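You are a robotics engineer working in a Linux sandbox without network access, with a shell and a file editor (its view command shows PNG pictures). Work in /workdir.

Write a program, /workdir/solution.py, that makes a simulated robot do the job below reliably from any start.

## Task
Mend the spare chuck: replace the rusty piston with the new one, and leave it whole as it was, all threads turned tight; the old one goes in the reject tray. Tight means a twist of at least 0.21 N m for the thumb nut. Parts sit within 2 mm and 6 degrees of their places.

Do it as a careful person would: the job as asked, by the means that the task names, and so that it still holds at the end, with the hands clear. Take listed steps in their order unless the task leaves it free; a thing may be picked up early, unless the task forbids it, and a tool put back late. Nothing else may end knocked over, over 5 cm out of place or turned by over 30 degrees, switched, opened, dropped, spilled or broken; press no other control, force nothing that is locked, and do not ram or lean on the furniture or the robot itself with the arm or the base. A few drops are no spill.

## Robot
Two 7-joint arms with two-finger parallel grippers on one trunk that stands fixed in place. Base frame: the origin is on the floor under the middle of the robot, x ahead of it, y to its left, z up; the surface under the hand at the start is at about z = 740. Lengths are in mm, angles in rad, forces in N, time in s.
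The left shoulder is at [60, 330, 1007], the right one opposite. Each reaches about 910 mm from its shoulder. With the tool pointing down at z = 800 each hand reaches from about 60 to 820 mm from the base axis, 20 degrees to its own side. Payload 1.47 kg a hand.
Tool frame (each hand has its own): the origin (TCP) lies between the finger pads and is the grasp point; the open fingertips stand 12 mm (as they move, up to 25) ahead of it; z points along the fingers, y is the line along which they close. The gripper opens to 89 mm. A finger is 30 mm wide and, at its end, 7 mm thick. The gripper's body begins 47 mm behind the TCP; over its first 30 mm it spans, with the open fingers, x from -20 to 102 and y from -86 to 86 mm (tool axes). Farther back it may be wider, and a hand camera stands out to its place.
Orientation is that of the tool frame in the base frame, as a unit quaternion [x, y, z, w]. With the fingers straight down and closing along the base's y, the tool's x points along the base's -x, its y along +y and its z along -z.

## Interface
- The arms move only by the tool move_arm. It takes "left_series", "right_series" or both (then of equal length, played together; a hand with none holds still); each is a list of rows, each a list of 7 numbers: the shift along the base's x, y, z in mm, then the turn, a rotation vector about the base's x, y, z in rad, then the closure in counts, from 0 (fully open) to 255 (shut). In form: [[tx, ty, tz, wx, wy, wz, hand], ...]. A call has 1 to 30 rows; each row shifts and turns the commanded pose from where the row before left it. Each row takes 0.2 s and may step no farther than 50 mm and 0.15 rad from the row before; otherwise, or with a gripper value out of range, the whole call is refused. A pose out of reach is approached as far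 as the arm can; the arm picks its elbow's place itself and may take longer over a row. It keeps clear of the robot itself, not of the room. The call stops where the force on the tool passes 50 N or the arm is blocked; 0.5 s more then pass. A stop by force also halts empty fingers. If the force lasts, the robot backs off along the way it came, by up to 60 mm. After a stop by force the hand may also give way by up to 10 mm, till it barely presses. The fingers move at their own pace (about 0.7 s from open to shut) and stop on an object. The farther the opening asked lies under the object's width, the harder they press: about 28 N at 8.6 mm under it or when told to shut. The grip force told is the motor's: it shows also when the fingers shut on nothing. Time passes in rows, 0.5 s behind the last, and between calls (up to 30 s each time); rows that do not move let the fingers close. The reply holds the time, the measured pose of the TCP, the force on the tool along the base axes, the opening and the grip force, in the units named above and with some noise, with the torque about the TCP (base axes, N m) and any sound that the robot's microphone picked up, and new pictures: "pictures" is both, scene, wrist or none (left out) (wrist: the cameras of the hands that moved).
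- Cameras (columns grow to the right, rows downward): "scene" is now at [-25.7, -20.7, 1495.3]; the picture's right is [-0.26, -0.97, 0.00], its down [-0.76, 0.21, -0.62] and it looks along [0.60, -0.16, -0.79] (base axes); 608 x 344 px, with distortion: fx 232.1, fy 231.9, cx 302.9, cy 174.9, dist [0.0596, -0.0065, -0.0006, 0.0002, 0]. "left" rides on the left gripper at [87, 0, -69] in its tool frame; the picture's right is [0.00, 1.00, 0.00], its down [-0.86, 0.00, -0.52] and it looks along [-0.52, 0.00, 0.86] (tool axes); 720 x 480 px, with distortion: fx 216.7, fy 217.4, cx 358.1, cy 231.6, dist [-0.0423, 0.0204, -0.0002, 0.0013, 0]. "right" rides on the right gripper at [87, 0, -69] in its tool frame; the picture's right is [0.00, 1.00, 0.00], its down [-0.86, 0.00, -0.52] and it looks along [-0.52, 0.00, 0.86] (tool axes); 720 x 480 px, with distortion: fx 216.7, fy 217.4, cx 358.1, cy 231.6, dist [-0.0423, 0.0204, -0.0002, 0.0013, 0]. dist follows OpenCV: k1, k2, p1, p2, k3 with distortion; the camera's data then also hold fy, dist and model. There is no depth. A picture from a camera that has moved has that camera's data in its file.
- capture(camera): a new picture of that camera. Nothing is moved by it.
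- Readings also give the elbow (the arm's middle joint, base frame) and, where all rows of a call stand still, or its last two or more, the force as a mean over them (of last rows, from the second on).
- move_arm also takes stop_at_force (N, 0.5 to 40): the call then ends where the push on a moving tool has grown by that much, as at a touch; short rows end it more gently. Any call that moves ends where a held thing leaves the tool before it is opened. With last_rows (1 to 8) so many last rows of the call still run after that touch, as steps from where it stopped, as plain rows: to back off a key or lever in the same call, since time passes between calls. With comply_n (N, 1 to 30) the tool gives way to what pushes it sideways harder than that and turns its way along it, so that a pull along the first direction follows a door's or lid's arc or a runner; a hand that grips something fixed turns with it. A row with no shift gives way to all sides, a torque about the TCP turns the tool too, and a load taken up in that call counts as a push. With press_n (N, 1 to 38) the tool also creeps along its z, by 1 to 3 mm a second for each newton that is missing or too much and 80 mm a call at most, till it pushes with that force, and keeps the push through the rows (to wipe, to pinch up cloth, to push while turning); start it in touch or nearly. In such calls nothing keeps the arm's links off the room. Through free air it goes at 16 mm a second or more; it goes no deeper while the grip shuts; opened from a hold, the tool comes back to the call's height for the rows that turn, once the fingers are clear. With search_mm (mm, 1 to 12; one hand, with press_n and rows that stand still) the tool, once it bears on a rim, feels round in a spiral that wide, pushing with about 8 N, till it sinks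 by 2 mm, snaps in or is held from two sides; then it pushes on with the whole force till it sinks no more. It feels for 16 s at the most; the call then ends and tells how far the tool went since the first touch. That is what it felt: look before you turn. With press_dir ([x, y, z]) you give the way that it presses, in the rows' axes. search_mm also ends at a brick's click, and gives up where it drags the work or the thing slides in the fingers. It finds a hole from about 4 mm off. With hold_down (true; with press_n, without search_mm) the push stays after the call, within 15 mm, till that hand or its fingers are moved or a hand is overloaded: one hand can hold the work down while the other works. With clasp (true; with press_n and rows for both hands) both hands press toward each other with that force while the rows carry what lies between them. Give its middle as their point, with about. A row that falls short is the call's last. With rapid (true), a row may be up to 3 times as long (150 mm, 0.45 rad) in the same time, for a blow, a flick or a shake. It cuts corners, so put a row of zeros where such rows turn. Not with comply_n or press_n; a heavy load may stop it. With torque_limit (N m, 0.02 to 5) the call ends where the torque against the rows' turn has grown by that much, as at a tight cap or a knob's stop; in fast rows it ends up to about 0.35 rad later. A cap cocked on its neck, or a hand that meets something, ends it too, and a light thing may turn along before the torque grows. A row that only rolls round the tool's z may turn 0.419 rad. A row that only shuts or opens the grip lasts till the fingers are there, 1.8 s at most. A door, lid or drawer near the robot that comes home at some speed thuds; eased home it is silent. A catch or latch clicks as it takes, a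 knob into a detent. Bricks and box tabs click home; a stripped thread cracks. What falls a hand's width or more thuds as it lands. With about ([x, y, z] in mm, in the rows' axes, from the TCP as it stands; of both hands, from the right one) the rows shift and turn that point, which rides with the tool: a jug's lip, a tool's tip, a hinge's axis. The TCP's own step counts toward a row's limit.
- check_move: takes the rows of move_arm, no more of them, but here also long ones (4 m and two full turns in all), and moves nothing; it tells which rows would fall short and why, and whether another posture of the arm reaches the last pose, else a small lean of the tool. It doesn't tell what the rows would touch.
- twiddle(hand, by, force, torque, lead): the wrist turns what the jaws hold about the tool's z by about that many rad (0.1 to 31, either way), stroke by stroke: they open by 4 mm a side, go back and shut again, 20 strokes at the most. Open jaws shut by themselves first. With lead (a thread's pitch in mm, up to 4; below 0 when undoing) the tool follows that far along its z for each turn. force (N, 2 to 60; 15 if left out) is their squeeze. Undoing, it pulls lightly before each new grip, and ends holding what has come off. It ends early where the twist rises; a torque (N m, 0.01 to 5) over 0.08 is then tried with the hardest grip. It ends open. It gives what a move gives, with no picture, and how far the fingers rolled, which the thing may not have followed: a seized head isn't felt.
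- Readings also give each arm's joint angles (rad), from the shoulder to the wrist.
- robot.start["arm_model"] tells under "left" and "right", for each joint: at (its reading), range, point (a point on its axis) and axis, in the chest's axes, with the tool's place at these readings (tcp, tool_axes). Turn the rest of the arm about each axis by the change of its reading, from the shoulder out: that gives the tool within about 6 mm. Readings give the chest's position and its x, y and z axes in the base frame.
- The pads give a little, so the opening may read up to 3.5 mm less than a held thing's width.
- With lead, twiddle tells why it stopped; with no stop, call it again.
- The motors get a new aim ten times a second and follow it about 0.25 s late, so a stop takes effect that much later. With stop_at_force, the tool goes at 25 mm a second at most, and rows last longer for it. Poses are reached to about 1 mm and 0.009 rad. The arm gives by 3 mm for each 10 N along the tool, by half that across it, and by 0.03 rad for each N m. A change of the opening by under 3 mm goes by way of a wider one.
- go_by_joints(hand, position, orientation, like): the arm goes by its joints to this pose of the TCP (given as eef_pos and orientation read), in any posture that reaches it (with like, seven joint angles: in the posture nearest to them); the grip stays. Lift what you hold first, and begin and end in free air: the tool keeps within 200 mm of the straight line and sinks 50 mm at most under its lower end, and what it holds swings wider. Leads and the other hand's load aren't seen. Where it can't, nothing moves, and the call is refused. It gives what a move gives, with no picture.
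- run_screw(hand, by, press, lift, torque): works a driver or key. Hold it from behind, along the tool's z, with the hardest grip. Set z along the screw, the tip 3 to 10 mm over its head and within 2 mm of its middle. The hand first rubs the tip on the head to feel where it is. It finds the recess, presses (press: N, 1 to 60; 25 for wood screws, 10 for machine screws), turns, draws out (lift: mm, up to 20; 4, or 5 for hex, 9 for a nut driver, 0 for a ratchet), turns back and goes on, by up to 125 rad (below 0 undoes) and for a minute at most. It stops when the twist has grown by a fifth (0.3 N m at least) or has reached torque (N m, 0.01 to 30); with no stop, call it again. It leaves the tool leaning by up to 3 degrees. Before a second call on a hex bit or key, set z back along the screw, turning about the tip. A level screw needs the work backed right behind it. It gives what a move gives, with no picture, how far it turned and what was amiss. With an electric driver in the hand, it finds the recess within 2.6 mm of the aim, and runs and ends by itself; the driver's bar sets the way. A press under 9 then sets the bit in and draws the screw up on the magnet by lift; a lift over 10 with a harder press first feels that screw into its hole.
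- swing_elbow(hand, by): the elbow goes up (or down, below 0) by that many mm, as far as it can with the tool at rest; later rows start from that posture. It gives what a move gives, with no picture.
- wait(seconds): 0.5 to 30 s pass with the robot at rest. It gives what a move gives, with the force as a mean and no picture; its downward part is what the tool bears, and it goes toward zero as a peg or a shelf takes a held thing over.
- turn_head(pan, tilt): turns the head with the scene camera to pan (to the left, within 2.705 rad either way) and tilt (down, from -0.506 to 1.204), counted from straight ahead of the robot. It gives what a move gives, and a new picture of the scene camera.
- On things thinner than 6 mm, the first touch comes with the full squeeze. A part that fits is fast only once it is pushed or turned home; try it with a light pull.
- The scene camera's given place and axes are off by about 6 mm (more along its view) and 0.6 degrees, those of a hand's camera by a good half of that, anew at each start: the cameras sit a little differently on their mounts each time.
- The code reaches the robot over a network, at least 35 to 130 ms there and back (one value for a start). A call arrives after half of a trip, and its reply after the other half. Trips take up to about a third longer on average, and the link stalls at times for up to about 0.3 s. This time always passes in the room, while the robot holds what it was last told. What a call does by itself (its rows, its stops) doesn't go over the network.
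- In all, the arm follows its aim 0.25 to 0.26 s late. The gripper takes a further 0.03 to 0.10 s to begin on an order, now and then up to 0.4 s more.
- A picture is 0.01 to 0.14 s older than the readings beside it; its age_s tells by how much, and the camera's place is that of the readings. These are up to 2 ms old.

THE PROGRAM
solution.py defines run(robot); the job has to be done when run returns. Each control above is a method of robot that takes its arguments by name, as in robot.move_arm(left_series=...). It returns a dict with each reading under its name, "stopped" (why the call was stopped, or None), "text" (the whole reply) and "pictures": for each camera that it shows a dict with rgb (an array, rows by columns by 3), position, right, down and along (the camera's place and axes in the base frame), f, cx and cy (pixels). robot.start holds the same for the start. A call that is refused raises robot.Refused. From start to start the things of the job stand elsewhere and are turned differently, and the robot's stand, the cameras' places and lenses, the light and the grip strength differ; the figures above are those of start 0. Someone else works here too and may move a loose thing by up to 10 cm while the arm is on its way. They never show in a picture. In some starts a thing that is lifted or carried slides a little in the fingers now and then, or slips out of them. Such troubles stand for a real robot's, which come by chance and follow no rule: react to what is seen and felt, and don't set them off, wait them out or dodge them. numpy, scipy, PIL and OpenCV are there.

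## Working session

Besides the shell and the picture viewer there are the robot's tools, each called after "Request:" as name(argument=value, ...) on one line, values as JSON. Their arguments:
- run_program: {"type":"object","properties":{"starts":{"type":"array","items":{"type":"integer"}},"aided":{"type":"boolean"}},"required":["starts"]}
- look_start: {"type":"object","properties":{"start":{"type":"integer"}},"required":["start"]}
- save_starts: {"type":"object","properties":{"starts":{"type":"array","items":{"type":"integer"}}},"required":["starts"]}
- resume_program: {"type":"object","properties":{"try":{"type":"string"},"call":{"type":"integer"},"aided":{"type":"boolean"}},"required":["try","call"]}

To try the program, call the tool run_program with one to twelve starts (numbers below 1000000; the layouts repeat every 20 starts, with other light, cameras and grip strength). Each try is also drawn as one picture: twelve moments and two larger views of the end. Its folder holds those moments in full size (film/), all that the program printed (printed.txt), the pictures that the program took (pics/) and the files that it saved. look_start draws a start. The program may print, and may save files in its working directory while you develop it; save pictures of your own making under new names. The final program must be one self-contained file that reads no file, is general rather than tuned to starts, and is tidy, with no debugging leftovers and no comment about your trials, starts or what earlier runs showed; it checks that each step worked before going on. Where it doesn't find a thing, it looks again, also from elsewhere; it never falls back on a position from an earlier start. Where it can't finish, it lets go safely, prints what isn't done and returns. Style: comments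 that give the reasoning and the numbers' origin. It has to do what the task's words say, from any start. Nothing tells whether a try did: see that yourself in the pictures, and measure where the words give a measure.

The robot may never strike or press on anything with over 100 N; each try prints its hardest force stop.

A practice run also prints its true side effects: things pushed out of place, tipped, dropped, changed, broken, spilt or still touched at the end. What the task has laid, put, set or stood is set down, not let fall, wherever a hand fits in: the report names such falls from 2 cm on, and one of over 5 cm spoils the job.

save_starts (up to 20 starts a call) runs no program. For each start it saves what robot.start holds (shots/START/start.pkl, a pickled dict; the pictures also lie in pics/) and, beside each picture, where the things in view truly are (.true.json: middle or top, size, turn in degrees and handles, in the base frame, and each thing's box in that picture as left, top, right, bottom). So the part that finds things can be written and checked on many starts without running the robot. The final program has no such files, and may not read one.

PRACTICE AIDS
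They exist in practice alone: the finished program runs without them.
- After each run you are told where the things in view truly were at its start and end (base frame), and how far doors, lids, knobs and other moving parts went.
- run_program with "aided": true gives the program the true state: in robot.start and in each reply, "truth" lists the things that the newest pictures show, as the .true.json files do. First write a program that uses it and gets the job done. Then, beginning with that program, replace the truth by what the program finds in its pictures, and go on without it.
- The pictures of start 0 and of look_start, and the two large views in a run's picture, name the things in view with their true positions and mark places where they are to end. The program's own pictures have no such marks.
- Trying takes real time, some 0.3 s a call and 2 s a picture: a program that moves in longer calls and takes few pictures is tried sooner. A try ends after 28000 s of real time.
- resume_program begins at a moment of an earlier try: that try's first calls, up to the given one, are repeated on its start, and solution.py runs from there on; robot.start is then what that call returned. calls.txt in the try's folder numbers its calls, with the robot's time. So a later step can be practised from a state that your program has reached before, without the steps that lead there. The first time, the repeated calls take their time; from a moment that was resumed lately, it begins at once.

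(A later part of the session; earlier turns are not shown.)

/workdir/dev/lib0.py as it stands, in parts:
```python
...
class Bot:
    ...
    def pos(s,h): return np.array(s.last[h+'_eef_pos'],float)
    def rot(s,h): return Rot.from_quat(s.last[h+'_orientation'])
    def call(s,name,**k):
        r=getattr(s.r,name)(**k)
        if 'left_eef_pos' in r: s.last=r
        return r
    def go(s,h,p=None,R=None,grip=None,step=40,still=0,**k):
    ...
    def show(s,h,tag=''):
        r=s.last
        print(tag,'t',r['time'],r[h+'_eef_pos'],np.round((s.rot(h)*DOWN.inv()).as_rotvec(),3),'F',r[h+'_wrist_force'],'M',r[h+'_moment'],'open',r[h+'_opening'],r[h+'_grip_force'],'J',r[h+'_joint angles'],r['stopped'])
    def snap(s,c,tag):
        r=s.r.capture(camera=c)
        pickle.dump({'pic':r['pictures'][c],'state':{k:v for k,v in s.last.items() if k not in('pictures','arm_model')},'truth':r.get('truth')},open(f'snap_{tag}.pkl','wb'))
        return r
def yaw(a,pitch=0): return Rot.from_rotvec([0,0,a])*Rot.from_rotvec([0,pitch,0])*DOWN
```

Request:
run_program(starts=[0], aided=true)

```text
start 0: the program ran to its end; ended at 25 s after 23 calls; force stops 0; side effects: none; picture: runs/003_start0/film.png
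truly, at the start (base frame, mm): new piston middle [527.0, -99.0, 764.0], turned -76.0 degrees; chuck cover middle [610.0, 0.0, 791.0], turned -90.0 degrees; thumb nut middle [610.0, 60.0, 799.0], turned -90.0 degrees; thumb nut middle [610.0, -60.0, 799.0], turned -90.0 degrees; rusty piston middle [610.0, 0.0, 784.0], turned -90.0 degrees; reject tray top [585.0, -250.0, 744.0], turned -90.0 degrees; reject tray middle [585.0, -250.0, 752.0], turned -90.0 degrees; leaflet middle [834.0, 51.0, 873.0], turned -77.0 degrees
truly, at the end (base frame, mm): new piston middle [527.0, -99.0, 764.0], turned -76.0 degrees; chuck cover middle [610.0, 0.0, 791.0], turned -90.0 degrees; thumb nut middle [610.0, 60.0, 799.0], turned -90.0 degrees; thumb nut middle [610.0, -60.0, 799.0], turned -90.0 degrees; rusty piston middle [610.0, 0.0, 784.0], turned -90.0 degrees; reject tray top [585.0, -250.0, 744.0], turned -90.0 degrees; leaflet middle [834.0, 51.0, 873.0], turned -77.0 degrees; reject tray middle [585.0, -250.0, 752.0], turned -90.0 degrees
 t 3.9 [757.5, 138.4, 989.3] [ 0.042 -0.397  0.212] F [0.8, -0.8, -0.6] M [-0.01, 0.02, 0.02] open 88.8 0.2 J [0.41, 0.646, -0.138, 1.201, -0.14, 0.958, -2.55] None
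 t 6.1 [776.5, 46.2, 991.1] [ 0.048 -0.401  0.218] F [0.7, 0.1, -0.8] M [0.01, 0.02, -0.02] open 88.8 0.1 J [0.476, 1.107, -0.131, 0.389, -0.131, 1.33, -2.473] None
 t 7.7 [773.9, 36.7, 984.4] [ 0.048 -0.401  0.218] F [-0.1, 0.2, -0.5] M [-0.03, 0.01, 0.04] open 88.8 0.2 J [0.49, 1.112, -0.134, 0.398, -0.133, 1.319, -2.457] None
 t 9.5 [716.5, 138.1, 930.4] [ 0.04  -0.401  0.22 ] F [-0.2, 0.2, -0.1] M [0.02, 0.0, 0.02] open 88.8 0.0 J [0.415, 0.527, -0.105, 1.555, -0.229, 0.726, -2.44] None
taken
dict_keys(['stopped', 'text', 'taken', 'truth', 'pictures'])
 t 12.4 [608.8, -1.7, 850.5] [-0.004  0.002  0.   ] F [0.4, 0.3, 0.3] M [-0.01, 0.01, 0.03] open 88.8 0.0 J [0.463, 0.703, 0.113, 1.382, -0.079, 1.061, -2.555] None
 t 14.0 [559.0, 0.1, 849.4] [ 0.     0.495 -0.002] F [-0.5, 0.4, -0.4] M [-0.01, 0.0, 0.02] open 88.8 0.0 J [0.403, 1.047, 0.202, 0.789, 0.073, 1.745, -2.602] None
 t 15.5 [611.7, 60.8, 833.8] [0.    0.008 0.002] F [0.4, 1.2, 0.1] M [0.02, 0.04, 0.02] open 88.8 0.2 J [0.387, 0.628, 0.082, 1.553, -0.054, 0.97, -2.656] None
 t 18.8 [526.5, -97.3, 813.9] [0.004 0.002 0.002] F [-0.1, 0.7, -1.7] M [-0.01, -0.04, -0.02] open 88.8 0.1 J [0.654, 0.721, 0.119, 1.461, -0.096, 0.969, -2.342] None
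 t 23.0 [528.1, 40.6, 778.3] [-0.006 -0.399 -0.002] F [0.4, -0.4, 0.1] M [0.04, -0.02, -0.01] open 88.8 0.0 J [0.766, 0.438, -0.216, 2.194, -0.588, 0.216, -2.0] None
```

```bash
cd /workdir; ls runs/003_start0 runs/003_start0/*/; cat runs/003_start0/calls.txt | cut -c1-200 | head; cat > dev/mont.py <<'E'
import sys,pickle,numpy as np,cv2
from PIL import Image
# usage: mont.py out cols scale [crop x0,y0,x1,y1|-] files
out,cols,sc,crop=sys.argv[1],int(sys.argv[2]),float(sys.argv[3]),sys.argv[4]
ims=[]
for f in sys.argv[5:]:
    a=pickle.load(open(f,'rb'))['pic']['rgb'] if f.endswith('pkl') else np.array(Image.open(f).convert('RGB'))
    flip=crop.startswith('f'); c=crop.lstrip('f')
    if c!='-':
        x0,y0,x1,y1=map(int,c.split(',')); a=a[y0:y1,x0:x1]
    if flip: a=a[::-1,::-1]
    a=cv2.resize(np.ascontiguousarray(a),None,fx=sc,fy=sc,interpolation=cv2.INTER_CUBIC if sc>1 else cv2.INTER_AREA)
    cv2.putText(a,'/'.join([f.split('/')[1][:18] if '/' in f else '',f.split('/')[-1]]),(3,12),0,0.4,(255,255,0),1)
    ims.append(a)
h=max(a.shape[0] for a in ims); w=max(a.shape[1] for a in ims)
M=np.zeros((h*((len(ims)+cols-1)//cols),w*cols,3),np.uint8)
for i,a in enumerate(ims): M[i//cols*h:i//cols*h+a.shape[0],i%cols*w:i%cols*w+a.shape[1]]=a
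Image.fromarray(M).save(out)
E
D=$(dirname $(find runs/003_start0 -name snap_leaf0.pkl)); python3 dev/mont.py pics/a.png 2 1.3 f- $D/snap_leaf?.pkl;  python3 dev/mont.py pics/b.png 2 2 f140,60,580,400 $D/snap_c?.pkl $D/snap_p0.pkl
```

```text
runs/003_start0:
calls.txt
film
film.png
pics
printed.txt
snap_c0.pkl
snap_c1.pkl
snap_c2.pkl
snap_c3.pkl
snap_leaf0.pkl
snap_leaf1.pkl
snap_leaf2.pkl
snap_leaf3.pkl
snap_p0.pkl
solution.py

runs/003_start0/film/:
00_0s.png
01_0s.png
02_6s.png
03_6s.png
04_11s.png
05_11s.png
06_18s.png
07_18s.png
08_23s.png
09_23s.png
10_25s.png
11_25s.png

runs/003_start0/pics/:
000_left.json
000_left.png
000_right.json
000_right.png
000_scene.json
000_scene.png
003_left.json
003_left.png
006_left.json
006_left.png
008_left.json
008_left.png
010_left.json
010_left.png
014_left.json
014_left.png
016_left.json
016_left.png
018_left.json
018_left.png
022_left.json
022_left.png
026_left.json
026_left.png
1 1.6 s move_arm
2 3.9 s move_arm
3 3.9 s capture
4 6.1 s move_arm
5 6.2 s capture
6 7.7 s move_arm
7 7.8 s capture
8 9.5 s move_arm
9 9.6 s capture
10 11.2 s move_arm
```

View /workdir/pics/a.png

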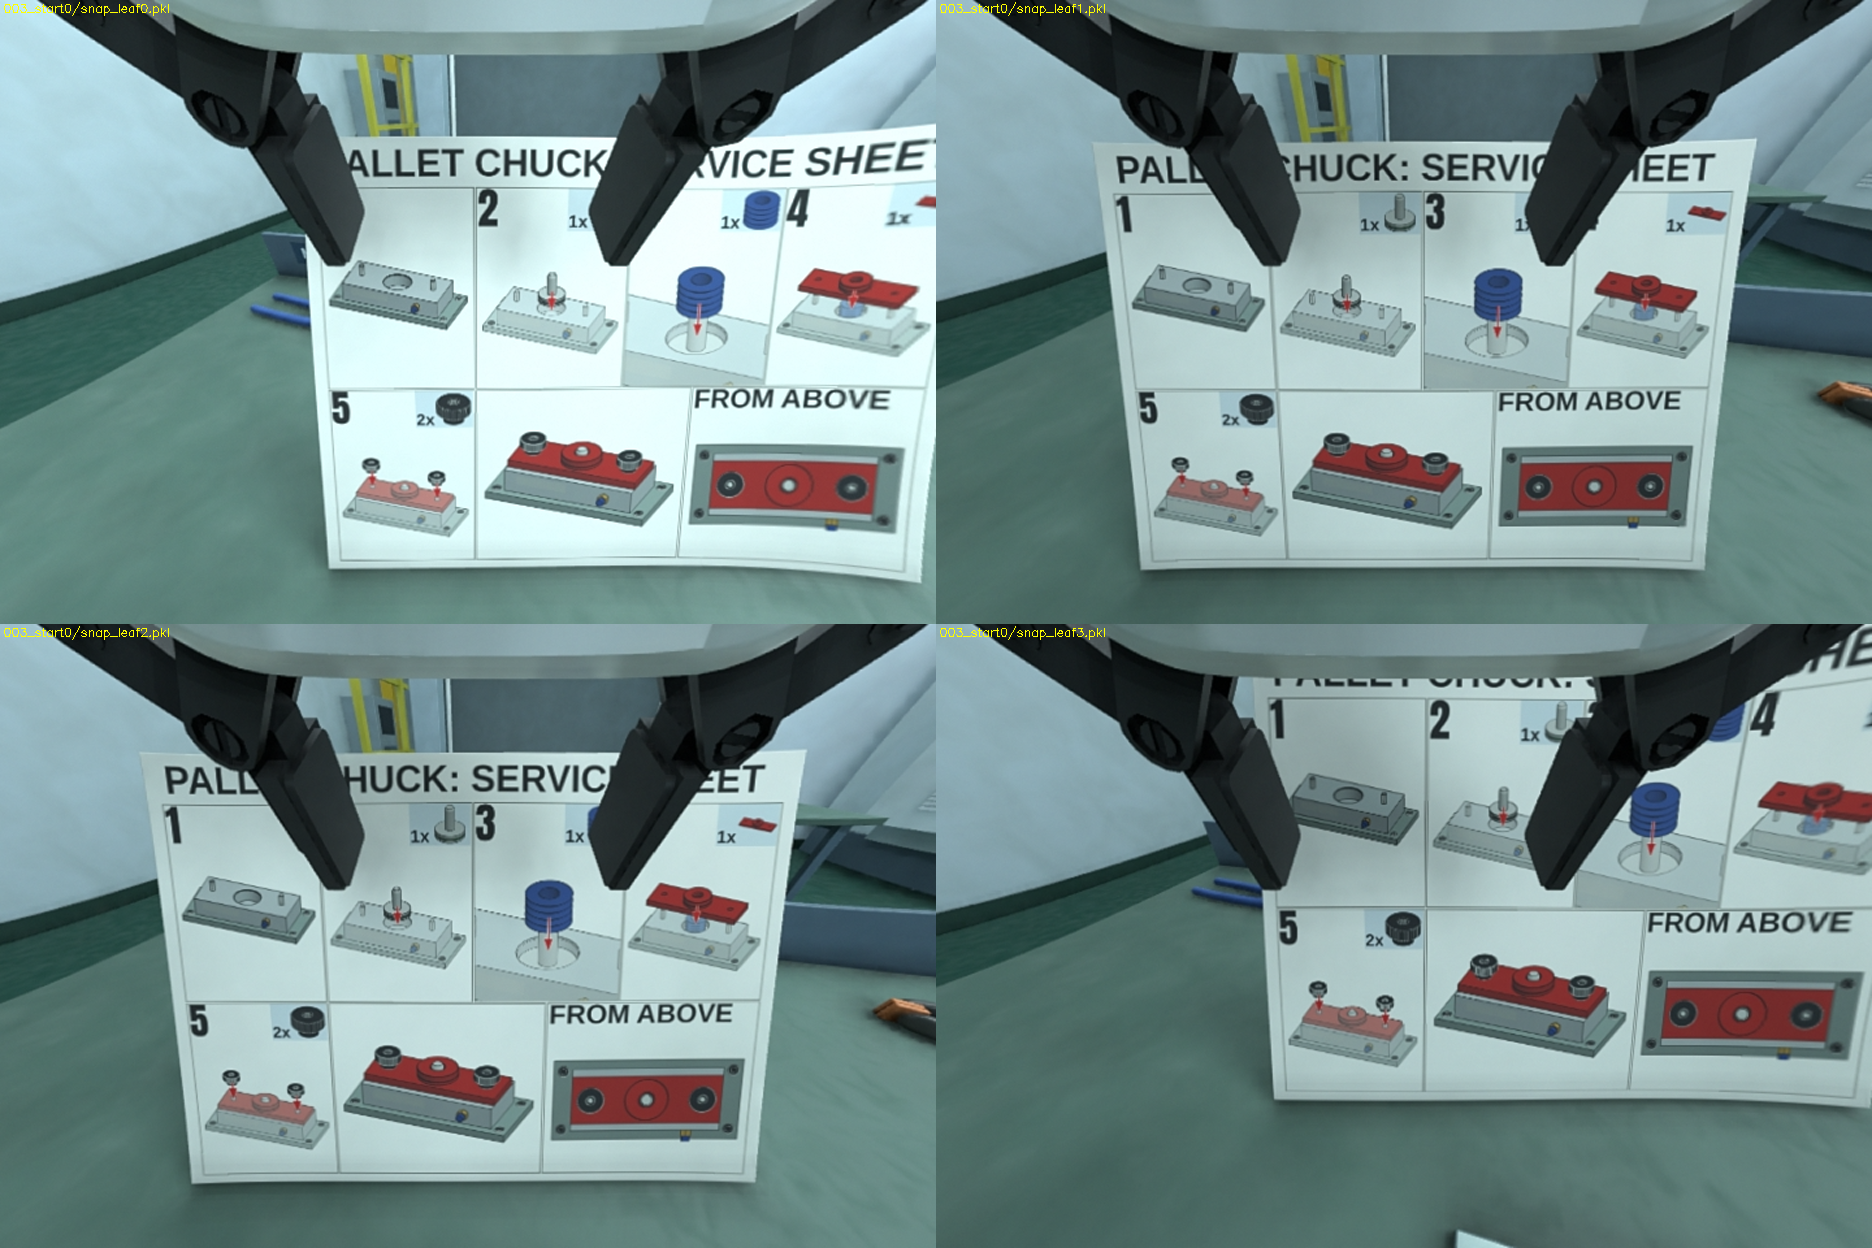

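View /workdir/pics/b.png

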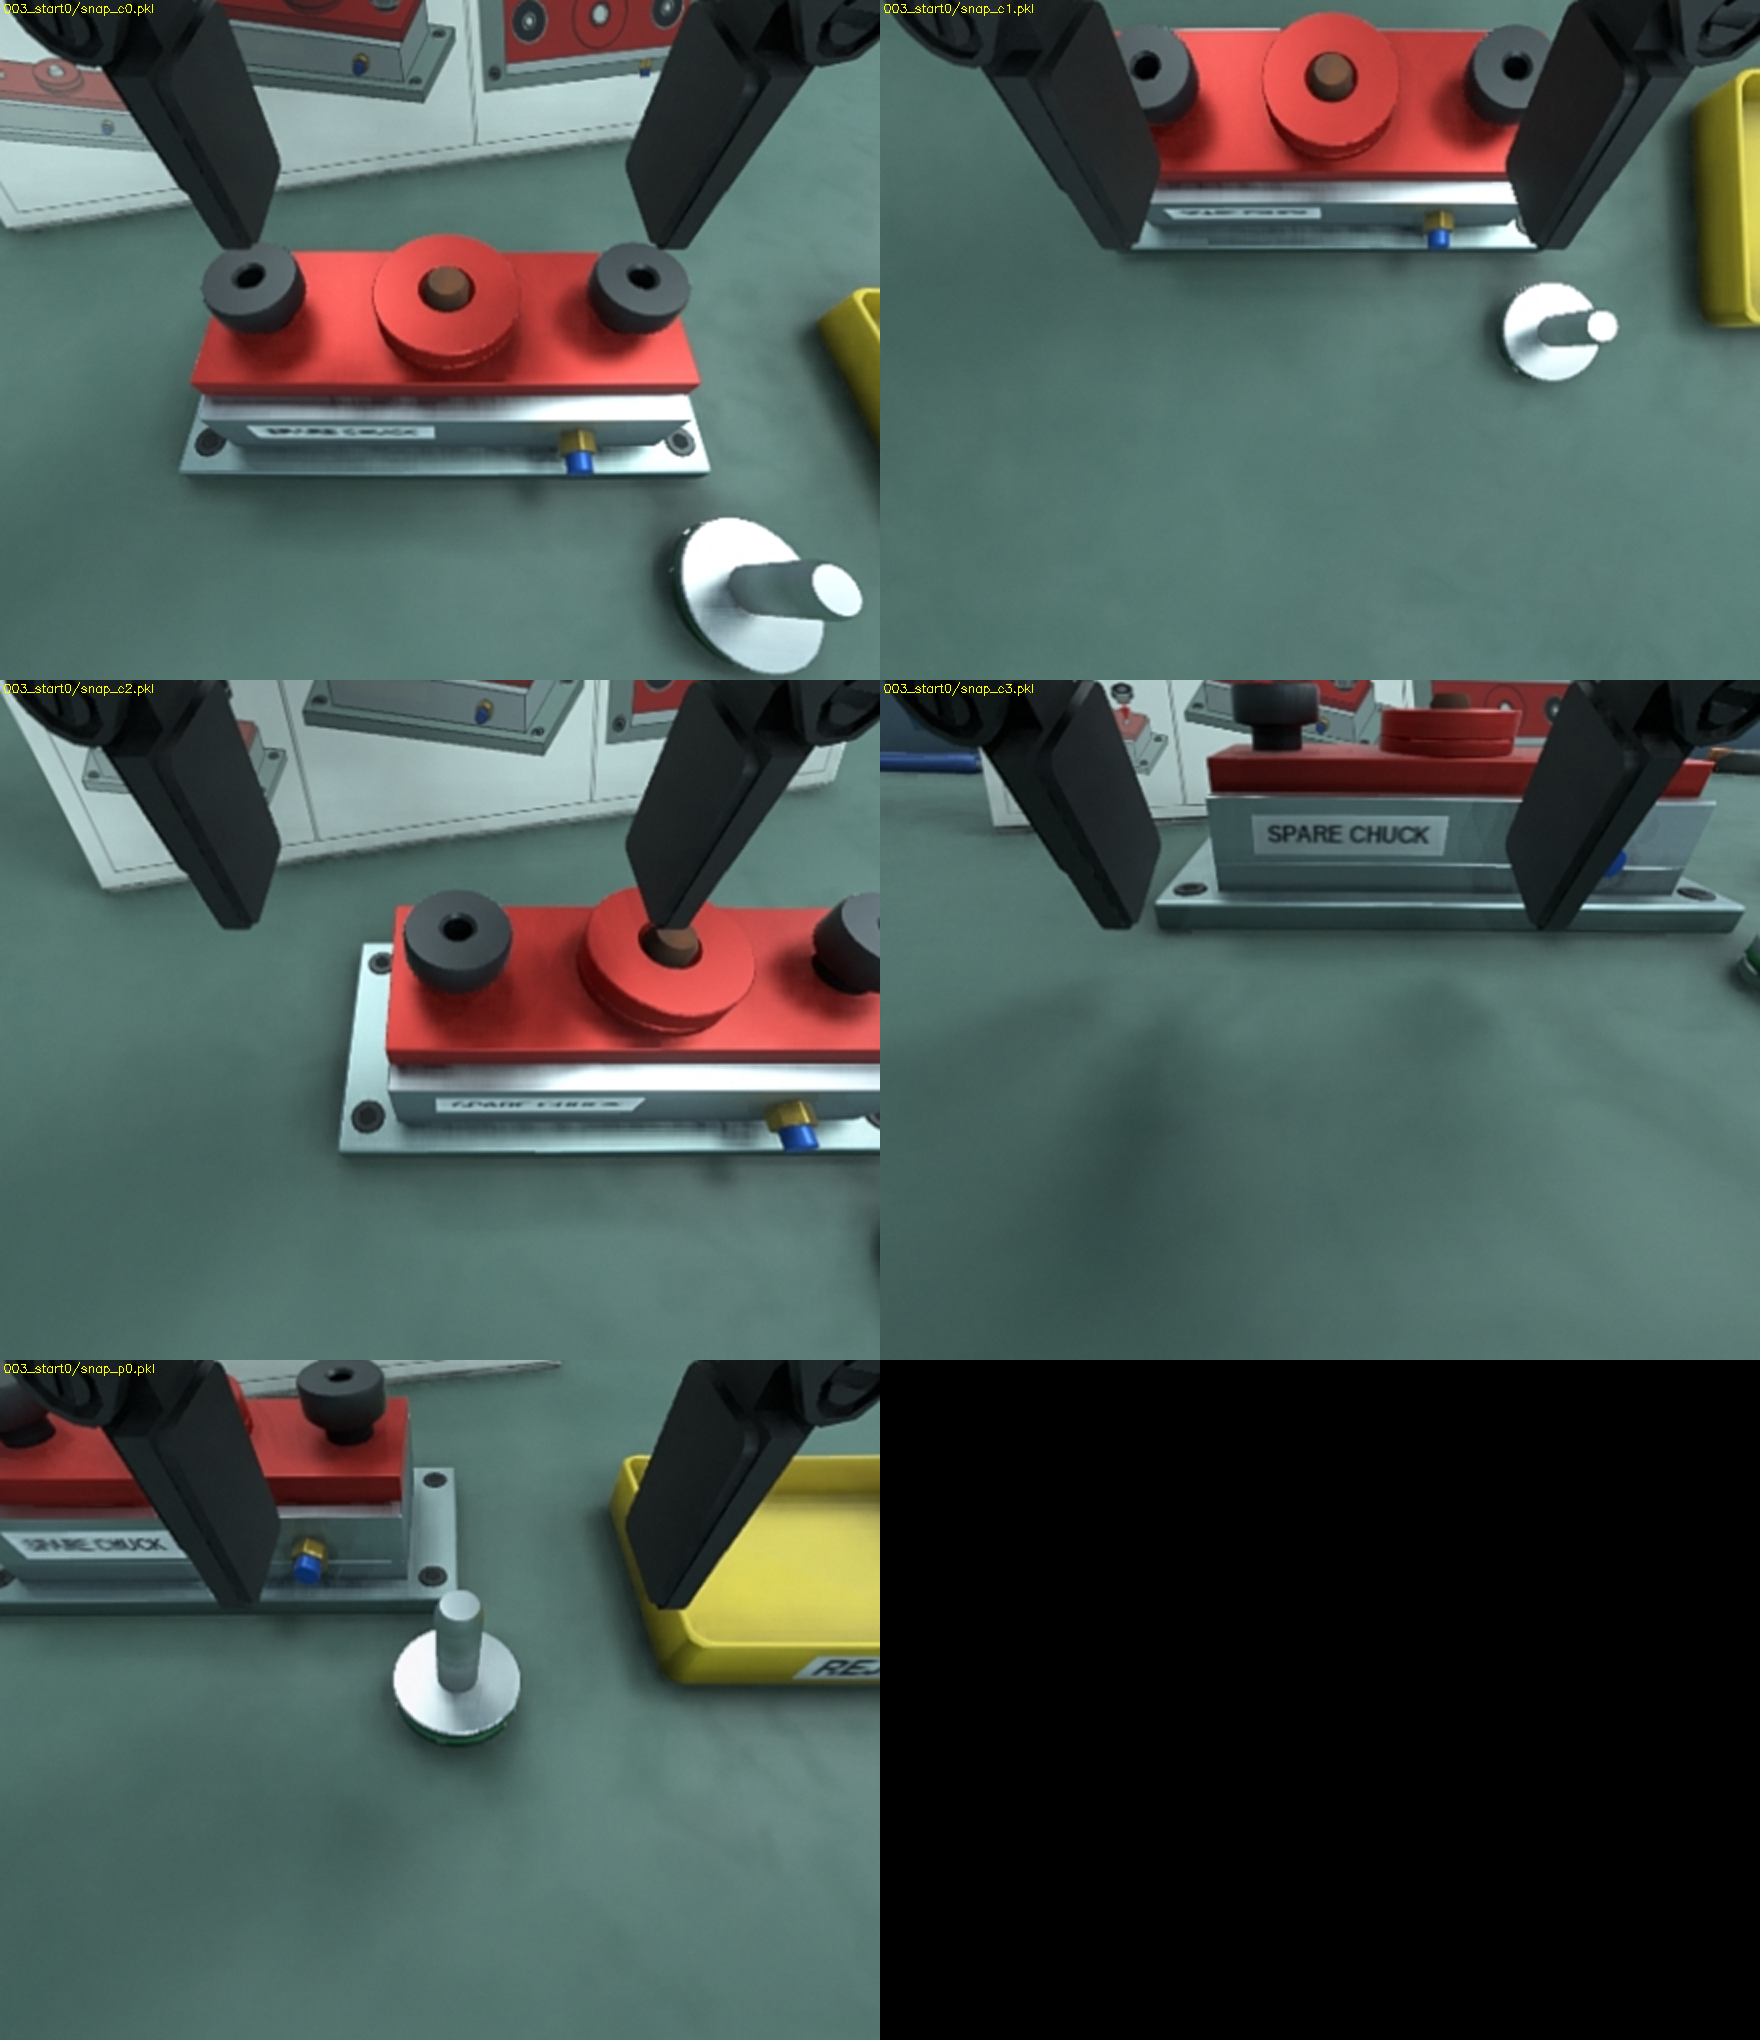

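```bash
cd /workdir; cat >> dev/lib0.py <<'E'
def fine(b,h,p,R,n=4,tol=0.25,verbose=False):
    for i in range(n):
        b.go(h,p,R)
        if verbose: b.show(h,'fine')
        if np.linalg.norm(b.pos(h)-p)<tol and (R*b.rot(h).inv()).magnitude()<0.003: break
def truth(b,c='left'):
    r=b.r.capture(camera=c)
    for t in r['truth'] if isinstance(r['truth'],list) else r['truth']['things']:
        if 'centre' in t and t['name'] not in('leaflet','reject tray'): print('    ',t['name'],t['centre'],t['size'],t['yaw'],t['tilt'],t['foot_top_z'])
def extra(r):
    print('   >>',{k:v for k,v in r.items() if not k.startswith(('left','right','chest','head')) and k not in('text','pictures','truth')})
E
cat dev/lib0.py > solution.py; cat >> solution.py <<'E'
def run(robot):
    b=Bot(robot); h='left'
    b.go('right',[350,-350,1050])
    fine(b,h,np.array([450,150,790.]),yaw(0),verbose=True)
    for g in (0,60,100,140,170,210,255):
        b.go(h,[450,150,772],yaw(0),grip=g,still=3)
        r=b.go(h,[450,150,745],yaw(0),step=1.5,stop_at_force=3); b.show(h,f'touch g={g}'); extra(r)
        r=b.call('wait',seconds=0.5); b.show(h)
        b.go(h,[450,150,772],yaw(0))
    b.go(h,[450,150,860],yaw(0),grip=130)
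    fine(b,h,np.array([610,60,860.]),yaw(0),verbose=True)
    fine(b,h,np.array([610,60,817.]),yaw(0),verbose=True)
    b.snap(h,'n0')
    for i in range(8):
        r=b.call('twiddle',hand=h,by=-6.28,force=30,lead=-1.25); b.show(h,'tw'); extra(r); truth(b)
        if r[h+'_grip_force']>3: break
    print(r['text'])
E
```

```text
(no output)
```

Request:
run_program(starts=[0], aided=true)

```text
start 0: the program ran to its end; ended at 335 s after 59 calls; force stops 0; side effects: none; picture: runs/004_start0/film.png
truly, at the start (base frame, mm): new piston middle [527.0, -99.0, 764.0], turned -76.0 degrees; chuck cover middle [610.0, 0.0, 791.0], turned -90.0 degrees; thumb nut middle [610.0, 60.0, 799.0], turned -90.0 degrees; thumb nut middle [610.0, -60.0, 799.0], turned -90.0 degrees; rusty piston middle [610.0, 0.0, 784.0], turned -90.0 degrees; reject tray top [585.0, -250.0, 744.0], turned -90.0 degrees; reject tray middle [585.0, -250.0, 752.0], turned -90.0 degrees; leaflet middle [834.0, 51.0, 873.0], turned -77.0 degrees
truly, at the end (base frame, mm): new piston middle [527.0, -99.0, 764.0], turned -76.0 degrees; chuck cover middle [610.0, 0.0, 791.0], turned -90.0 degrees; thumb nut middle [610.0, 60.0, 807.0], turned -135.0 degrees; thumb nut middle [610.0, -60.0, 799.0], turned -90.0 degrees; rusty piston middle [610.0, 0.0, 784.0], turned -90.0 degrees; reject tray top [585.0, -250.0, 744.0], turned -90.0 degrees; leaflet middle [834.0, 51.0, 873.0], turned -77.0 degrees; reject tray middle [585.0, -250.0, 752.0], turned -90.0 degrees
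4.0, 44.0, 47.0] -76.0 0 [740.0, 787.0]
     chuck cover [610.0, 0.0, 791.0] [160.0, 54.0, 23.0] -90.0 0 [780.0, 803.0]
     thumb nut [610.0, 60.0, 807.0] [30.0, 30.0, 19.0] -91.0 0 [797.0, 816.0]
     thumb nut [610.0, -60.0, 799.0] [30.0, 30.0, 19.0] -90.0 0 [790.0, 809.0]
     rusty piston [610.0, 0.0, 784.0] [44.0, 44.0, 47.0] -90.0 0 [760.0, 807.0]
tw t 301.7 [609.4, 59.2, 825.4] [ 0.034  0.013 -1.054] F [-0.6, -0.9, 0.6] M [-0.02, 0.01, 0.0] open 45.0 0.1 J [0.744, 0.665, -0.349, 1.56, 0.22, 0.965, 2.423] None
   >> {'stopped': None, 'time': 301.7, 'fingers rolled': -6.283, 'strokes': 5}
     new piston [527.0, -99.0, 764.0] [44.0, 44.0, 47.0] -76.0 0 [740.0, 787.0]
     chuck cover [610.0, 0.0, 791.0] [160.0, 54.0, 23.0] -90.0 0 [780.0, 803.0]
     thumb nut [610.0, 60.0, 807.0] [30.0, 30.0, 19.0] -134.0 0 [797.0, 816.0]
     thumb nut [610.0, -60.0, 799.0] [30.0, 30.0, 19.0] -90.0 0 [790.0, 809.0]
     rusty piston [610.0, 0.0, 784.0] [44.0, 44.0, 47.0] -90.0 0 [760.0, 807.0]
tw t 334.5 [609.8, 59.3, 826.7] [ 0.031  0.017 -1.054] F [0.9, -0.3, 0.5] M [-0.03, -0.04, -0.02] open 43.9 0.2 J [0.733, 0.667, -0.34, 1.55, 0.213, 0.979, 2.424] None
   >> {'stopped': None, 'time': 334.5, 'fingers rolled': -6.283, 'strokes': 3}
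     new piston [527.0, -99.0, 764.0] [44.0, 44.0, 47.0] -76.0 0 [740.0, 787.0]
     chuck cover [610.0, 0.0, 791.0] [160.0, 54.0, 23.0] -90.0 0 [780.0, 803.0]
     thumb nut [610.0, 60.0, 807.0] [30.0, 30.0, 19.0] -135.0 0 [797.0, 816.0]
     thumb nut [610.0, -60.0, 799.0] [30.0, 30.0, 19.0] -90.0 0 [790.0, 809.0]
     rusty piston [610.0, 0.0, 784.0] [44.0, 44.0, 47.0] -90.0 0 [760.0, 807.0]
time: 334.5
left_eef_pos: [609.8, 59.3, 826.7]
left_orientation: [0.503, 0.864, 0.015, -0.008]
left_wrist_force: [0.9, -0.3, 0.5]
left_mean force: [-0.1, 0.11, -0.07]
left_moment: [-0.03, -0.04, -0.02]
left_opening: 43.9
left_grip_force: 0.2
left_joint angles: [0.733, 0.667, -0.34, 1.55, 0.213, 0.979, 2.424]
left_elbow: [236.6, 193.5, 1206.1]
right_eef_pos: [350.9, -348.4, 1050.0]
right_orientation: [0.0, 1.0, 0.0, 0.0]
right_wrist_force: [-0.5, -0.3, 0.8]
right_mean force: [0.01, 0.08, -0.16]
right_moment: [-0.02, -0.02, -0.02]
right_opening: 88.7
right_grip_force: 0.1
right_joint angles: [1.068, -0.979, -0.696, 2.327, -0.564, 1.651, -2.562]
right_elbow: [-16.1, -540.4, 1203.6]
chest position: [-0.1, -0.2, 1007.0]
chest axes: [[1.0, 0.0, 0.0], [0.0, 1.0, 0.0], [0.0, 0.0, 1.0]]
head pan, tilt: [-0.265, 0.902]
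fingers rolled: -6.283
strokes: 3
```

```bash
cd /workdir; grep -v -E "piston|cover|-60.0, 799" runs/004_start0/printed.txt | cut -c1-230 | head -70
```

```text
fine t 3.3 [450.6, 147.9, 791.8] [0. 0. 0.] F [-0.9, -0.8, 0.1] M [0.04, 0.0, -0.03] open 88.8 0.1 J [0.51, 0.185, -0.073, 2.388, 0.026, 0.569, -2.724] None
fine t 4.1 [449.6, 151.0, 789.7] [0. 0. 0.] F [0.1, 0.1, -0.2] M [0.0, 0.02, -0.03] open 88.8 0.0 J [0.506, 0.185, -0.073, 2.398, 0.026, 0.56, -2.73] None
fine t 4.9 [449.6, 150.8, 789.8] [0. 0. 0.] F [-0.4, -0.6, -0.6] M [0.01, 0.02, 0.03] open 88.8 0.1 J [0.506, 0.185, -0.073, 2.396, 0.026, 0.56, -2.73] None
fine t 5.7 [450.4, 149.4, 789.5] [0. 0. 0.] F [0.0, -0.4, -0.1] M [0.0, 0.0, 0.01] open 88.8 0.1 J [0.508, 0.188, -0.073, 2.393, 0.026, 0.562, -2.728] None
STOP stopped in row 17 (left hand): the force on the tool changed by as much as was asked; the commanded pose now lies on the row's line, as far along as the tool got
touch g=0 t 10.9 [449.0, 151.0, 752.4] [0. 0. 0.] F [-0.5, 1.2, 0.6] M [-0.04, 0.0, 0.01] open 88.8 0.1 J [0.492, 0.286, -0.058, 2.403, 0.037, 0.452, -2.738] stopped in row 17 (left hand): the force on the tool changed by as much 
   >> {'stopped': "stopped in row 17 (left hand): the force on the tool changed by as much as was asked; the commanded pose now lies on the row's line, as far along as the tool got", 'time': 10.9, 'stopped in row 17 (left hand)': 
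 t 12.0 [449.1, 150.9, 752.4] [0. 0. 0.] F [0.5, -0.7, 0.6] M [0.0, -0.01, 0.0] open 88.8 0.0 J [0.492, 0.286, -0.058, 2.403, 0.037, 0.452, -2.738] None
STOP stopped in row 10 (left hand): the force on the tool changed by as much as was asked; the commanded pose now lies on the row's line, as far along as the tool got
touch g=60 t 16.8 [451.6, 148.4, 759.2] [0. 0. 0.] F [0.1, 0.2, 0.2] M [0.0, 0.0, -0.04] open 68.1 0.1 J [0.489, 0.274, -0.052, 2.391, 0.03, 0.476, -2.73] stopped in row 10 (left hand): the force on the tool changed by as much as 
   >> {'stopped': "stopped in row 10 (left hand): the force on the tool changed by as much as was asked; the commanded pose now lies on the row's line, as far along as the tool got", 'time': 16.8, 'stopped in row 10 (left hand)': 
 t 17.9 [451.6, 148.4, 759.3] [0. 0. 0.] F [-0.4, -0.2, -0.6] M [0.01, 0.06, 0.01] open 68.1 0.1 J [0.489, 0.274, -0.052, 2.391, 0.03, 0.476, -2.73] None
STOP stopped in row 9 (left hand): the force on the tool changed by as much as was asked; the commanded pose now lies on the row's line, as far along as the tool got
touch g=100 t 22.6 [450.5, 149.2, 762.2] [ 0.    -0.002  0.   ] F [-0.8, 0.7, 0.6] M [-0.02, -0.02, -0.02] open 54.1 0.1 J [0.483, 0.262, -0.047, 2.398, 0.026, 0.482, -2.726] stopped in row 9 (left hand): the force on the tool cha
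   >> {'stopped': "stopped in row 9 (left hand): the force on the tool changed by as much as was asked; the commanded pose now lies on the row's line, as far along as the tool got", 'time': 22.6, 'stopped in row 9 (left hand)': "t
 t 23.7 [450.3, 149.3, 762.2] [ 0.    -0.002  0.   ] F [0.7, -0.2, 0.5] M [0.0, 0.01, 0.03] open 54.1 0.1 J [0.483, 0.262, -0.047, 2.398, 0.026, 0.482, -2.728] None
STOP stopped in row 8 (left hand): the force on the tool changed by as much as was asked; the commanded pose now lies on the row's line, as far along as the tool got
touch g=140 t 28.1 [450.2, 149.5, 764.2] [-0.002 -0.004  0.   ] F [0.5, -0.4, 0.7] M [0.02, 0.04, 0.04] open 39.7 0.2 J [0.478, 0.255, -0.044, 2.402, 0.023, 0.482, -2.724] stopped in row 8 (left hand): the force on the tool change
   >> {'stopped': "stopped in row 8 (left hand): the force on the tool changed by as much as was asked; the commanded pose now lies on the row's line, as far along as the tool got", 'time': 28.1, 'stopped in row 8 (left hand)': "t
 t 29.2 [449.6, 149.9, 764.4] [-0.002 -0.004  0.   ] F [0.4, 0.4, -0.4] M [-0.03, -0.01, 0.0] open 39.7 0.1 J [0.478, 0.253, -0.042, 2.405, 0.023, 0.48, -2.726] None
STOP stopped in row 6 (left hand): the force on the tool changed by as much as was asked; the commanded pose now lies on the row's line, as far along as the tool got
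touch g=170 t 33.2 [451.2, 150.3, 764.9] [0.008 0.    0.   ] F [-0.6, 0.7, -0.7] M [0.01, 0.01, 0.02] open 29.8 0.1 J [0.478, 0.255, -0.044, 2.393, 0.009, 0.496, -2.714] stopped in row 6 (left hand): the force on the tool changed 
   >> {'stopped': "stopped in row 6 (left hand): the force on the tool changed by as much as was asked; the commanded pose now lies on the row's line, as far along as the tool got", 'time': 33.2, 'stopped in row 6 (left hand)': "t
 t 34.3 [451.3, 150.3, 764.9] [0.008 0.    0.   ] F [0.2, -0.7, 0.4] M [-0.03, -0.01, -0.05] open 29.8 0.0 J [0.478, 0.255, -0.044, 2.393, 0.009, 0.496, -2.714] None
STOP stopped in row 6 (left hand): the force on the tool changed by as much as was asked; the commanded pose now lies on the row's line, as far along as the tool got
touch g=210 t 38.4 [449.8, 149.8, 765.6] [-0.004 -0.006  0.   ] F [-0.1, 0.1, -0.3] M [-0.04, -0.01, 0.02] open 16.2 0.0 J [0.469, 0.25, -0.035, 2.407, 0.019, 0.48, -2.723] stopped in row 6 (left hand): the force on the tool chang
   >> {'stopped': "stopped in row 6 (left hand): the force on the tool changed by as much as was asked; the commanded pose now lies on the row's line, as far along as the tool got", 'time': 38.4, 'stopped in row 6 (left hand)': "t
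 t 39.4 [449.9, 149.8, 765.6] [-0.004 -0.006  0.   ] F [0.8, 0.3, -0.2] M [0.03, 0.03, -0.02] open 16.2 0.2 J [0.469, 0.248, -0.035, 2.407, 0.019, 0.48, -2.723] None
STOP stopped in row 7 (left hand): the force on the tool changed by as much as was asked; the commanded pose now lies on the row's line, as far along as the tool got
touch g=255 t 43.5 [449.8, 149.8, 764.5] [0.006 0.    0.   ] F [0.3, -0.7, 0.7] M [-0.05, -0.01, 0.05] open 0.0 22.2 J [0.471, 0.255, -0.035, 2.398, 0.005, 0.492, -2.709] stopped in row 7 (left hand): the force on the tool changed
   >> {'stopped': "stopped in row 7 (left hand): the force on the tool changed by as much as was asked; the commanded pose now lies on the row's line, as far along as the tool got", 'time': 43.5, 'stopped in row 7 (left hand)': "t
 t 44.6 [449.3, 148.8, 764.5] [0.006 0.    0.   ] F [-0.6, 1.3, -0.4] M [-0.02, 0.0, 0.02] open 0.0 22.8 J [0.473, 0.255, -0.035, 2.398, 0.005, 0.492, -2.705] None
fine t 48.3 [610.7, 60.3, 861.3] [0.    0.006 0.002] F [-0.4, -0.1, 0.0] M [-0.01, -0.01, -0.01] open 43.3 0.0 J [0.445, 0.586, 0.012, 1.536, -0.005, 1.023, -2.683] None
fine t 49.1 [610.4, 60.3, 860.4] [-0.004 -0.006  0.   ] F [0.5, 0.1, -0.8] M [0.02, 0.0, -0.01] open 43.3 0.0 J [0.445, 0.579, 0.012, 1.553, -0.007, 1.004, -2.681] None
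fine t 49.9 [608.8, 59.9, 859.8] [ 0.004 -0.006 -0.004] F [-0.8, 1.1, 1.1] M [-0.02, 0.0, 0.02] open 43.3 0.0 J [0.45, 0.578, 0.012, 1.557, -0.014, 1.004, -2.681] None
fine t 50.6 [609.7, 59.7, 860.1] [ 0.006  0.004 -0.006] F [0.2, 0.1, 0.2] M [0.02, 0.0, 0.0] open 43.3 0.1 J [0.449, 0.588, 0.014, 1.538, -0.012, 1.021, -2.683] None
fine t 51.6 [611.5, 59.5, 818.9] [-0.006  0.002  0.004] F [0.2, -0.4, 0.8] M [0.01, 0.01, 0.02] open 43.3 0.0 J [0.468, 0.644, -0.017, 1.574, 0.019, 0.923, -2.695] None
fine t 52.4 [608.9, 60.0, 815.3] [-0.006  0.002  0.004] F [1.9, -0.5, 0.4] M [0.0, 0.02, -0.03] open 43.3 0.0 J [0.468, 0.641, -0.016, 1.588, 0.019, 0.911, -2.693] None
fine t 53.2 [610.1, 60.5, 816.9] [ 0.004  0.    -0.006] F [-0.4, 0.2, -0.9] M [0.03, -0.01, 0.01] open 43.3 0.1 J [0.471, 0.642, -0.017, 1.581, 0.009, 0.92, -2.695] None
fine t 54.0 [610.3, 60.4, 816.9] [ 0.004 -0.002  0.004] F [0.6, -0.3, 0.0] M [-0.02, 0.03, -0.01] open 43.3 0.0 J [0.473, 0.642, -0.019, 1.58, 0.009, 0.92, -2.688] None
tw t 78.5 [610.1, 59.7, 817.9] [ 0.006  0.013 -3.142] F [0.2, -0.2, 0.1] M [0.03, -0.01, 0.03] open 44.5 0.0 J [0.756, 0.677, -0.375, 1.573, 0.279, 0.946, 0.291] None
   >> {'stopped': None, 'time': 78.5, 'fingers rolled': -6.283, 'strokes': 3}
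     thumb nut [610.0, 60.0, 801.0] [30.0, 30.0, 19.0] -90.0 0 [791.0, 810.0]
tw t 114.5 [610.1, 59.5, 819.5] [-0.006 -0.025  3.139] F [0.1, -0.3, 0.4] M [0.0, 0.02, 0.0] open 44.5 0.1 J [0.611, 0.649, -0.187, 1.573, 0.12, 0.934, 0.386] None
   >> {'stopped': None, 'time': 114.5, 'fingers rolled': -6.283, 'strokes': 4}
     thumb nut [610.0, 60.0, 802.0] [30.0, 30.0, 19.0] -91.0 0 [792.0, 811.0]
tw t 150.6 [610.0, 59.5, 820.7] [-0.006 -0.044  3.135] F [0.0, 1.1, 0.8] M [0.02, 0.0, -0.02] open 44.5 0.0 J [0.531, 0.646, -0.082, 1.564, 0.028, 0.942, 0.442] None
   >> {'stopped': None, 'time': 150.6, 'fingers rolled': -6.283, 'strokes': 4}
     thumb nut [610.0, 60.0, 803.0] [30.0, 30.0, 19.0] -91.0 0 [794.0, 813.0]
tw t 188.7 [610.1, 59.6, 822.0] [-3.000e-03 -3.800e-02  3.135e+00] F [-0.4, 0.0, -0.6] M [-0.01, -0.01, 0.0] open 44.5 0.0 J [0.478, 0.642, -0.017, 1.564, -0.016, 0.946, 0.466] None
   >> {'stopped': None, 'time': 188.7, 'fingers rolled': -6.283, 'strokes': 4}
     thumb nut [610.0, 60.0, 804.0] [30.0, 30.0, 19.0] -91.0 0 [795.0, 814.0]
tw t 225.8 [610.2, 59.5, 823.1] [-0.006 -0.056  3.131] F [-0.4, -0.2, 0.7] M [0.02, 0.0, 0.01] open 44.5 0.0 J [0.457, 0.644, 0.014, 1.557, -0.052, 0.955, 0.489] None
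   >> {'stopped': None, 'time': 225.8, 'fingers rolled': -6.283, 'strokes': 4}
     thumb nut [610.0, 60.0, 806.0] [30.0, 30.0, 19.0] -91.0 0 [796.0, 815.0]
tw t 265.8 [610.4, 59.3, 824.4] [-3.000e-03 -5.000e-02  3.137e+00] F [0.4, 0.1, 0.5] M [0.02, 0.0, 0.02] open 44.5 0.1 J [0.438, 0.642, 0.035, 1.555, -0.061, 0.956, 0.497] None
   >> {'stopped': None, 'time': 265.8, 'fingers rolled': -6.283, 'strokes': 4}
     thumb nut [610.0, 60.0, 807.0] [30.0, 30.0, 19.0] -91.0 0 [797.0, 816.0]
tw t 301.7 [609.4, 59.2, 825.4] [ 0.034  0.013 -1.054] F [-0.6, -0.9, 0.6] M [-0.02, 0.01, 0.0] open 45.0 0.1 J [0.744, 0.665, -0.349, 1.56, 0.22, 0.965, 2.423] None
   >> {'stopped': None, 'time': 301.7, 'fingers rolled': -6.283, 'strokes': 5}
     thumb nut [610.0, 60.0, 807.0] [30.0, 30.0, 19.0] -134.0 0 [797.0, 816.0]
tw t 334.5 [609.8, 59.3, 826.7] [ 0.031  0.017 -1.054] F [0.9, -0.3, 0.5] M [-0.03, -0.04, -0.02] open 43.9 0.2 J [0.733, 0.667, -0.34, 1.55, 0.213, 0.979, 2.424] None
   >> {'stopped': None, 'time': 334.5, 'fingers rolled': -6.283, 'strokes': 3}
     thumb nut [610.0, 60.0, 807.0] [30.0, 30.0, 19.0] -135.0 0 [797.0, 816.0]
time: 334.5
left_eef_pos: [609.8, 59.3, 826.7]
left_orientation: [0.503, 0.864, 0.015, -0.008]
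left_wrist_force: [0.9, -0.3, 0.5]
left_mean force: [-0.1, 0.11, -0.07]
left_moment: [-0.03, -0.04, -0.02]
```

```bash
cd /workdir; cat dev/lib0.py > solution.py; cat >> solution.py <<'E'
import time
def run(robot):
    b=Bot(robot); h='left'; t0=time.time()
    b.go('right',[350,-350,1050])
    cmd=b.pos(h); R=b.rot(h)
    def mv(d,w=(0,0,0),n=1,still=0,g=130,**k):
        nonlocal cmd,R
        d=np.array(d,float); w=np.array(w,float); cmd=cmd+d; R=Rot.from_rotvec(w)*R
        r=b.call('move_arm',left_series=[[*map(float,d/n),*map(float,w/n),g]]*n+[[0]*6+[g]]*still,**k)
        print(d,w,n,still,'t',r['time'],'err',np.round(b.pos(h)-cmd,1),np.round((b.rot(h)*R.inv()).as_rotvec(),3),r['left_joint angles'][0::2],r['stopped'])
    mv([100,0,-150],n=5); mv([0,0,0]); mv([0,0,0]); mv([0,0,0],still=5)
    for d in ([0,0,-20],[0,0,20],[20,0,0],[-20,0,0],[0,20,0],[0,-20,0]):
        mv(d,n=2,still=2); mv([0,0,0])
    for i in range(6): mv([0.3,0,0],still=1)
    for i in range(6): mv([-0.3,0,0],still=1)
    for i in range(6): mv([0,0,-2],still=1)
    for i in range(4): mv([0,0,0],[0,0.003,0],still=1)
    for i in range(5): mv([0,0,0],[0,0,1.0],n=3,still=1)
    mv([0,0,0],[0,0,-5.0],n=12,still=1)
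    mv([0,0,1.0],[0,0,5.0],n=12,still=1)
    print(time.time()-t0)
E
```

```text
(no output)
```

Request:
run_program(starts=[0], aided=true)

```text
start 0: the program ran to its end; ended at 54 s after 46 calls; force stops 0; side effects: none; picture: runs/005_start0/film.png
truly, at the start (base frame, mm): new piston middle [527.0, -99.0, 764.0], turned -76.0 degrees; chuck cover middle [610.0, 0.0, 791.0], turned -90.0 degrees; thumb nut middle [610.0, 60.0, 799.0], turned -90.0 degrees; thumb nut middle [610.0, -60.0, 799.0], turned -90.0 degrees; rusty piston middle [610.0, 0.0, 784.0], turned -90.0 degrees; reject tray top [585.0, -250.0, 744.0], turned -90.0 degrees; reject tray middle [585.0, -250.0, 752.0], turned -90.0 degrees; leaflet middle [834.0, 51.0, 873.0], turned -77.0 degrees
truly, at the end (base frame, mm): new piston middle [527.0, -99.0, 764.0], turned -76.0 degrees; chuck cover middle [610.0, 0.0, 791.0], turned -90.0 degrees; thumb nut middle [610.0, 60.0, 799.0], turned -90.0 degrees; thumb nut middle [610.0, -60.0, 799.0], turned -90.0 degrees; rusty piston middle [610.0, 0.0, 784.0], turned -90.0 degrees; reject tray top [585.0, -250.0, 744.0], turned -90.0 degrees; leaflet middle [834.0, 51.0, 873.0], turned -77.0 degrees; reject tray middle [585.0, -250.0, 752.0], turned -90.0 degrees
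[0.468, -0.058, 0.026, -2.747] None
[-0.3  0.   0. ] [0. 0. 0.] 1 1 t 28.5 err [0.1 0.2 0.3] [ 0.    -0.002 -0.002] [0.468, -0.058, 0.026, -2.747] None
[-0.3  0.   0. ] [0. 0. 0.] 1 1 t 29.4 err [ 0.2  0.2 -0.8] [ 0.    -0.002 -0.002] [0.468, -0.058, 0.026, -2.747] None
[-0.3  0.   0. ] [0. 0. 0.] 1 1 t 30.4 err [-0.3  0.5 -0.6] [ 0.    -0.002 -0.002] [0.468, -0.058, 0.024, -2.747] None
[-0.3  0.   0. ] [0. 0. 0.] 1 1 t 31.4 err [ 0.   0.5 -0.7] [ 0.    -0.002 -0.002] [0.468, -0.058, 0.024, -2.747] None
[ 0.  0. -2.] [0. 0. 0.] 1 1 t 32.4 err [-0.2  0.6  0.4] [ 0.    -0.002 -0.002] [0.466, -0.058, 0.024, -2.747] None
[ 0.  0. -2.] [0. 0. 0.] 1 1 t 33.4 err [-0.4 -0.1 -0.2] [ 0.    -0.002 -0.002] [0.468, -0.056, 0.024, -2.745] None
[ 0.  0. -2.] [0. 0. 0.] 1 1 t 34.4 err [-0.6 -0.3 -0.2] [ 0.    -0.002 -0.002] [0.468, -0.056, 0.026, -2.745] None
[ 0.  0. -2.] [0. 0. 0.] 1 1 t 35.3 err [-0.6 -0.5 -0.3] [ 0.    -0.002 -0.002] [0.466, -0.054, 0.026, -2.745] None
[ 0.  0. -2.] [0. 0. 0.] 1 1 t 36.3 err [-0.3 -0.3 -0.1] [ 0.    -0.002 -0.002] [0.466, -0.054, 0.026, -2.745] None
[ 0.  0. -2.] [0. 0. 0.] 1 1 t 37.3 err [-0.5  0.1 -0.2] [ 0.    -0.002 -0.002] [0.466, -0.054, 0.026, -2.745] None
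[0. 0. 0.] [0.    0.003 0.   ] 1 1 t 38.3 err [-0.4  0.  -0.1] [-0.    -0.005 -0.002] [0.466, -0.054, 0.026, -2.745] None
[0. 0. 0.] [0.    0.003 0.   ] 1 1 t 39.3 err [-0.4  0.1 -0.2] [ 0.002  0.002 -0.002] [0.464, -0.052, 0.028, -2.747] None
[0. 0. 0.] [0.    0.003 0.   ] 1 1 t 40.2 err [-0.3  0.  -0.1] [ 0.002 -0.003 -0.002] [0.464, -0.052, 0.028, -2.747] None
[0. 0. 0.] [0.    0.003 0.   ] 1 1 t 41.2 err [ 0.   0.9 -0.2] [ 0.002 -0.006 -0.002] [0.463, -0.054, 0.028, -2.749] None
[0. 0. 0.] [0. 0. 1.] 3 1 t 42.6 err [ 0.   1.  -0.3] [-0.     0.004  0.002] [0.621, -0.23, 0.131, -1.82] None
[0. 0. 0.] [0. 0. 1.] 3 1 t 44.0 err [-0.8  0.2 -0.5] [-0.004  0.005 -0.002] [0.785, -0.405, 0.22, -0.883] None
[0. 0. 0.] [0. 0. 1.] 3 1 t 45.4 err [ 0.4 -0.1 -0.2] [-0.001  0.004  0.002] [0.916, -0.545, 0.284, 0.079] None
[0. 0. 0.] [0. 0. 1.] 3 1 t 46.7 err [ 0.1 -0.6 -0.1] [-0.001  0.     0.002] [1.087, -0.737, 0.398, 1.007] None
[0. 0. 0.] [0. 0. 1.] 3 1 t 48.1 err [ 0.3  0.3 -0.5] [-0.004 -0.004 -0.004] [1.236, -0.923, 0.553, 1.897] None
[0. 0. 0.] [ 0.  0. -5.] 12 1 t 51.3 err [-0.4 -0.1 -0.7] [ 0.002 -0.     0.002] [0.471, -0.063, 0.035, -2.749] None
[0. 0. 1.] [0. 0. 5.] 12 1 t 54.5 err [-0.6 -0.7 -0.4] [-0.002 -0.001  0.003] [1.234, -0.918, 0.545, 1.913] None
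46.36693978309631
```

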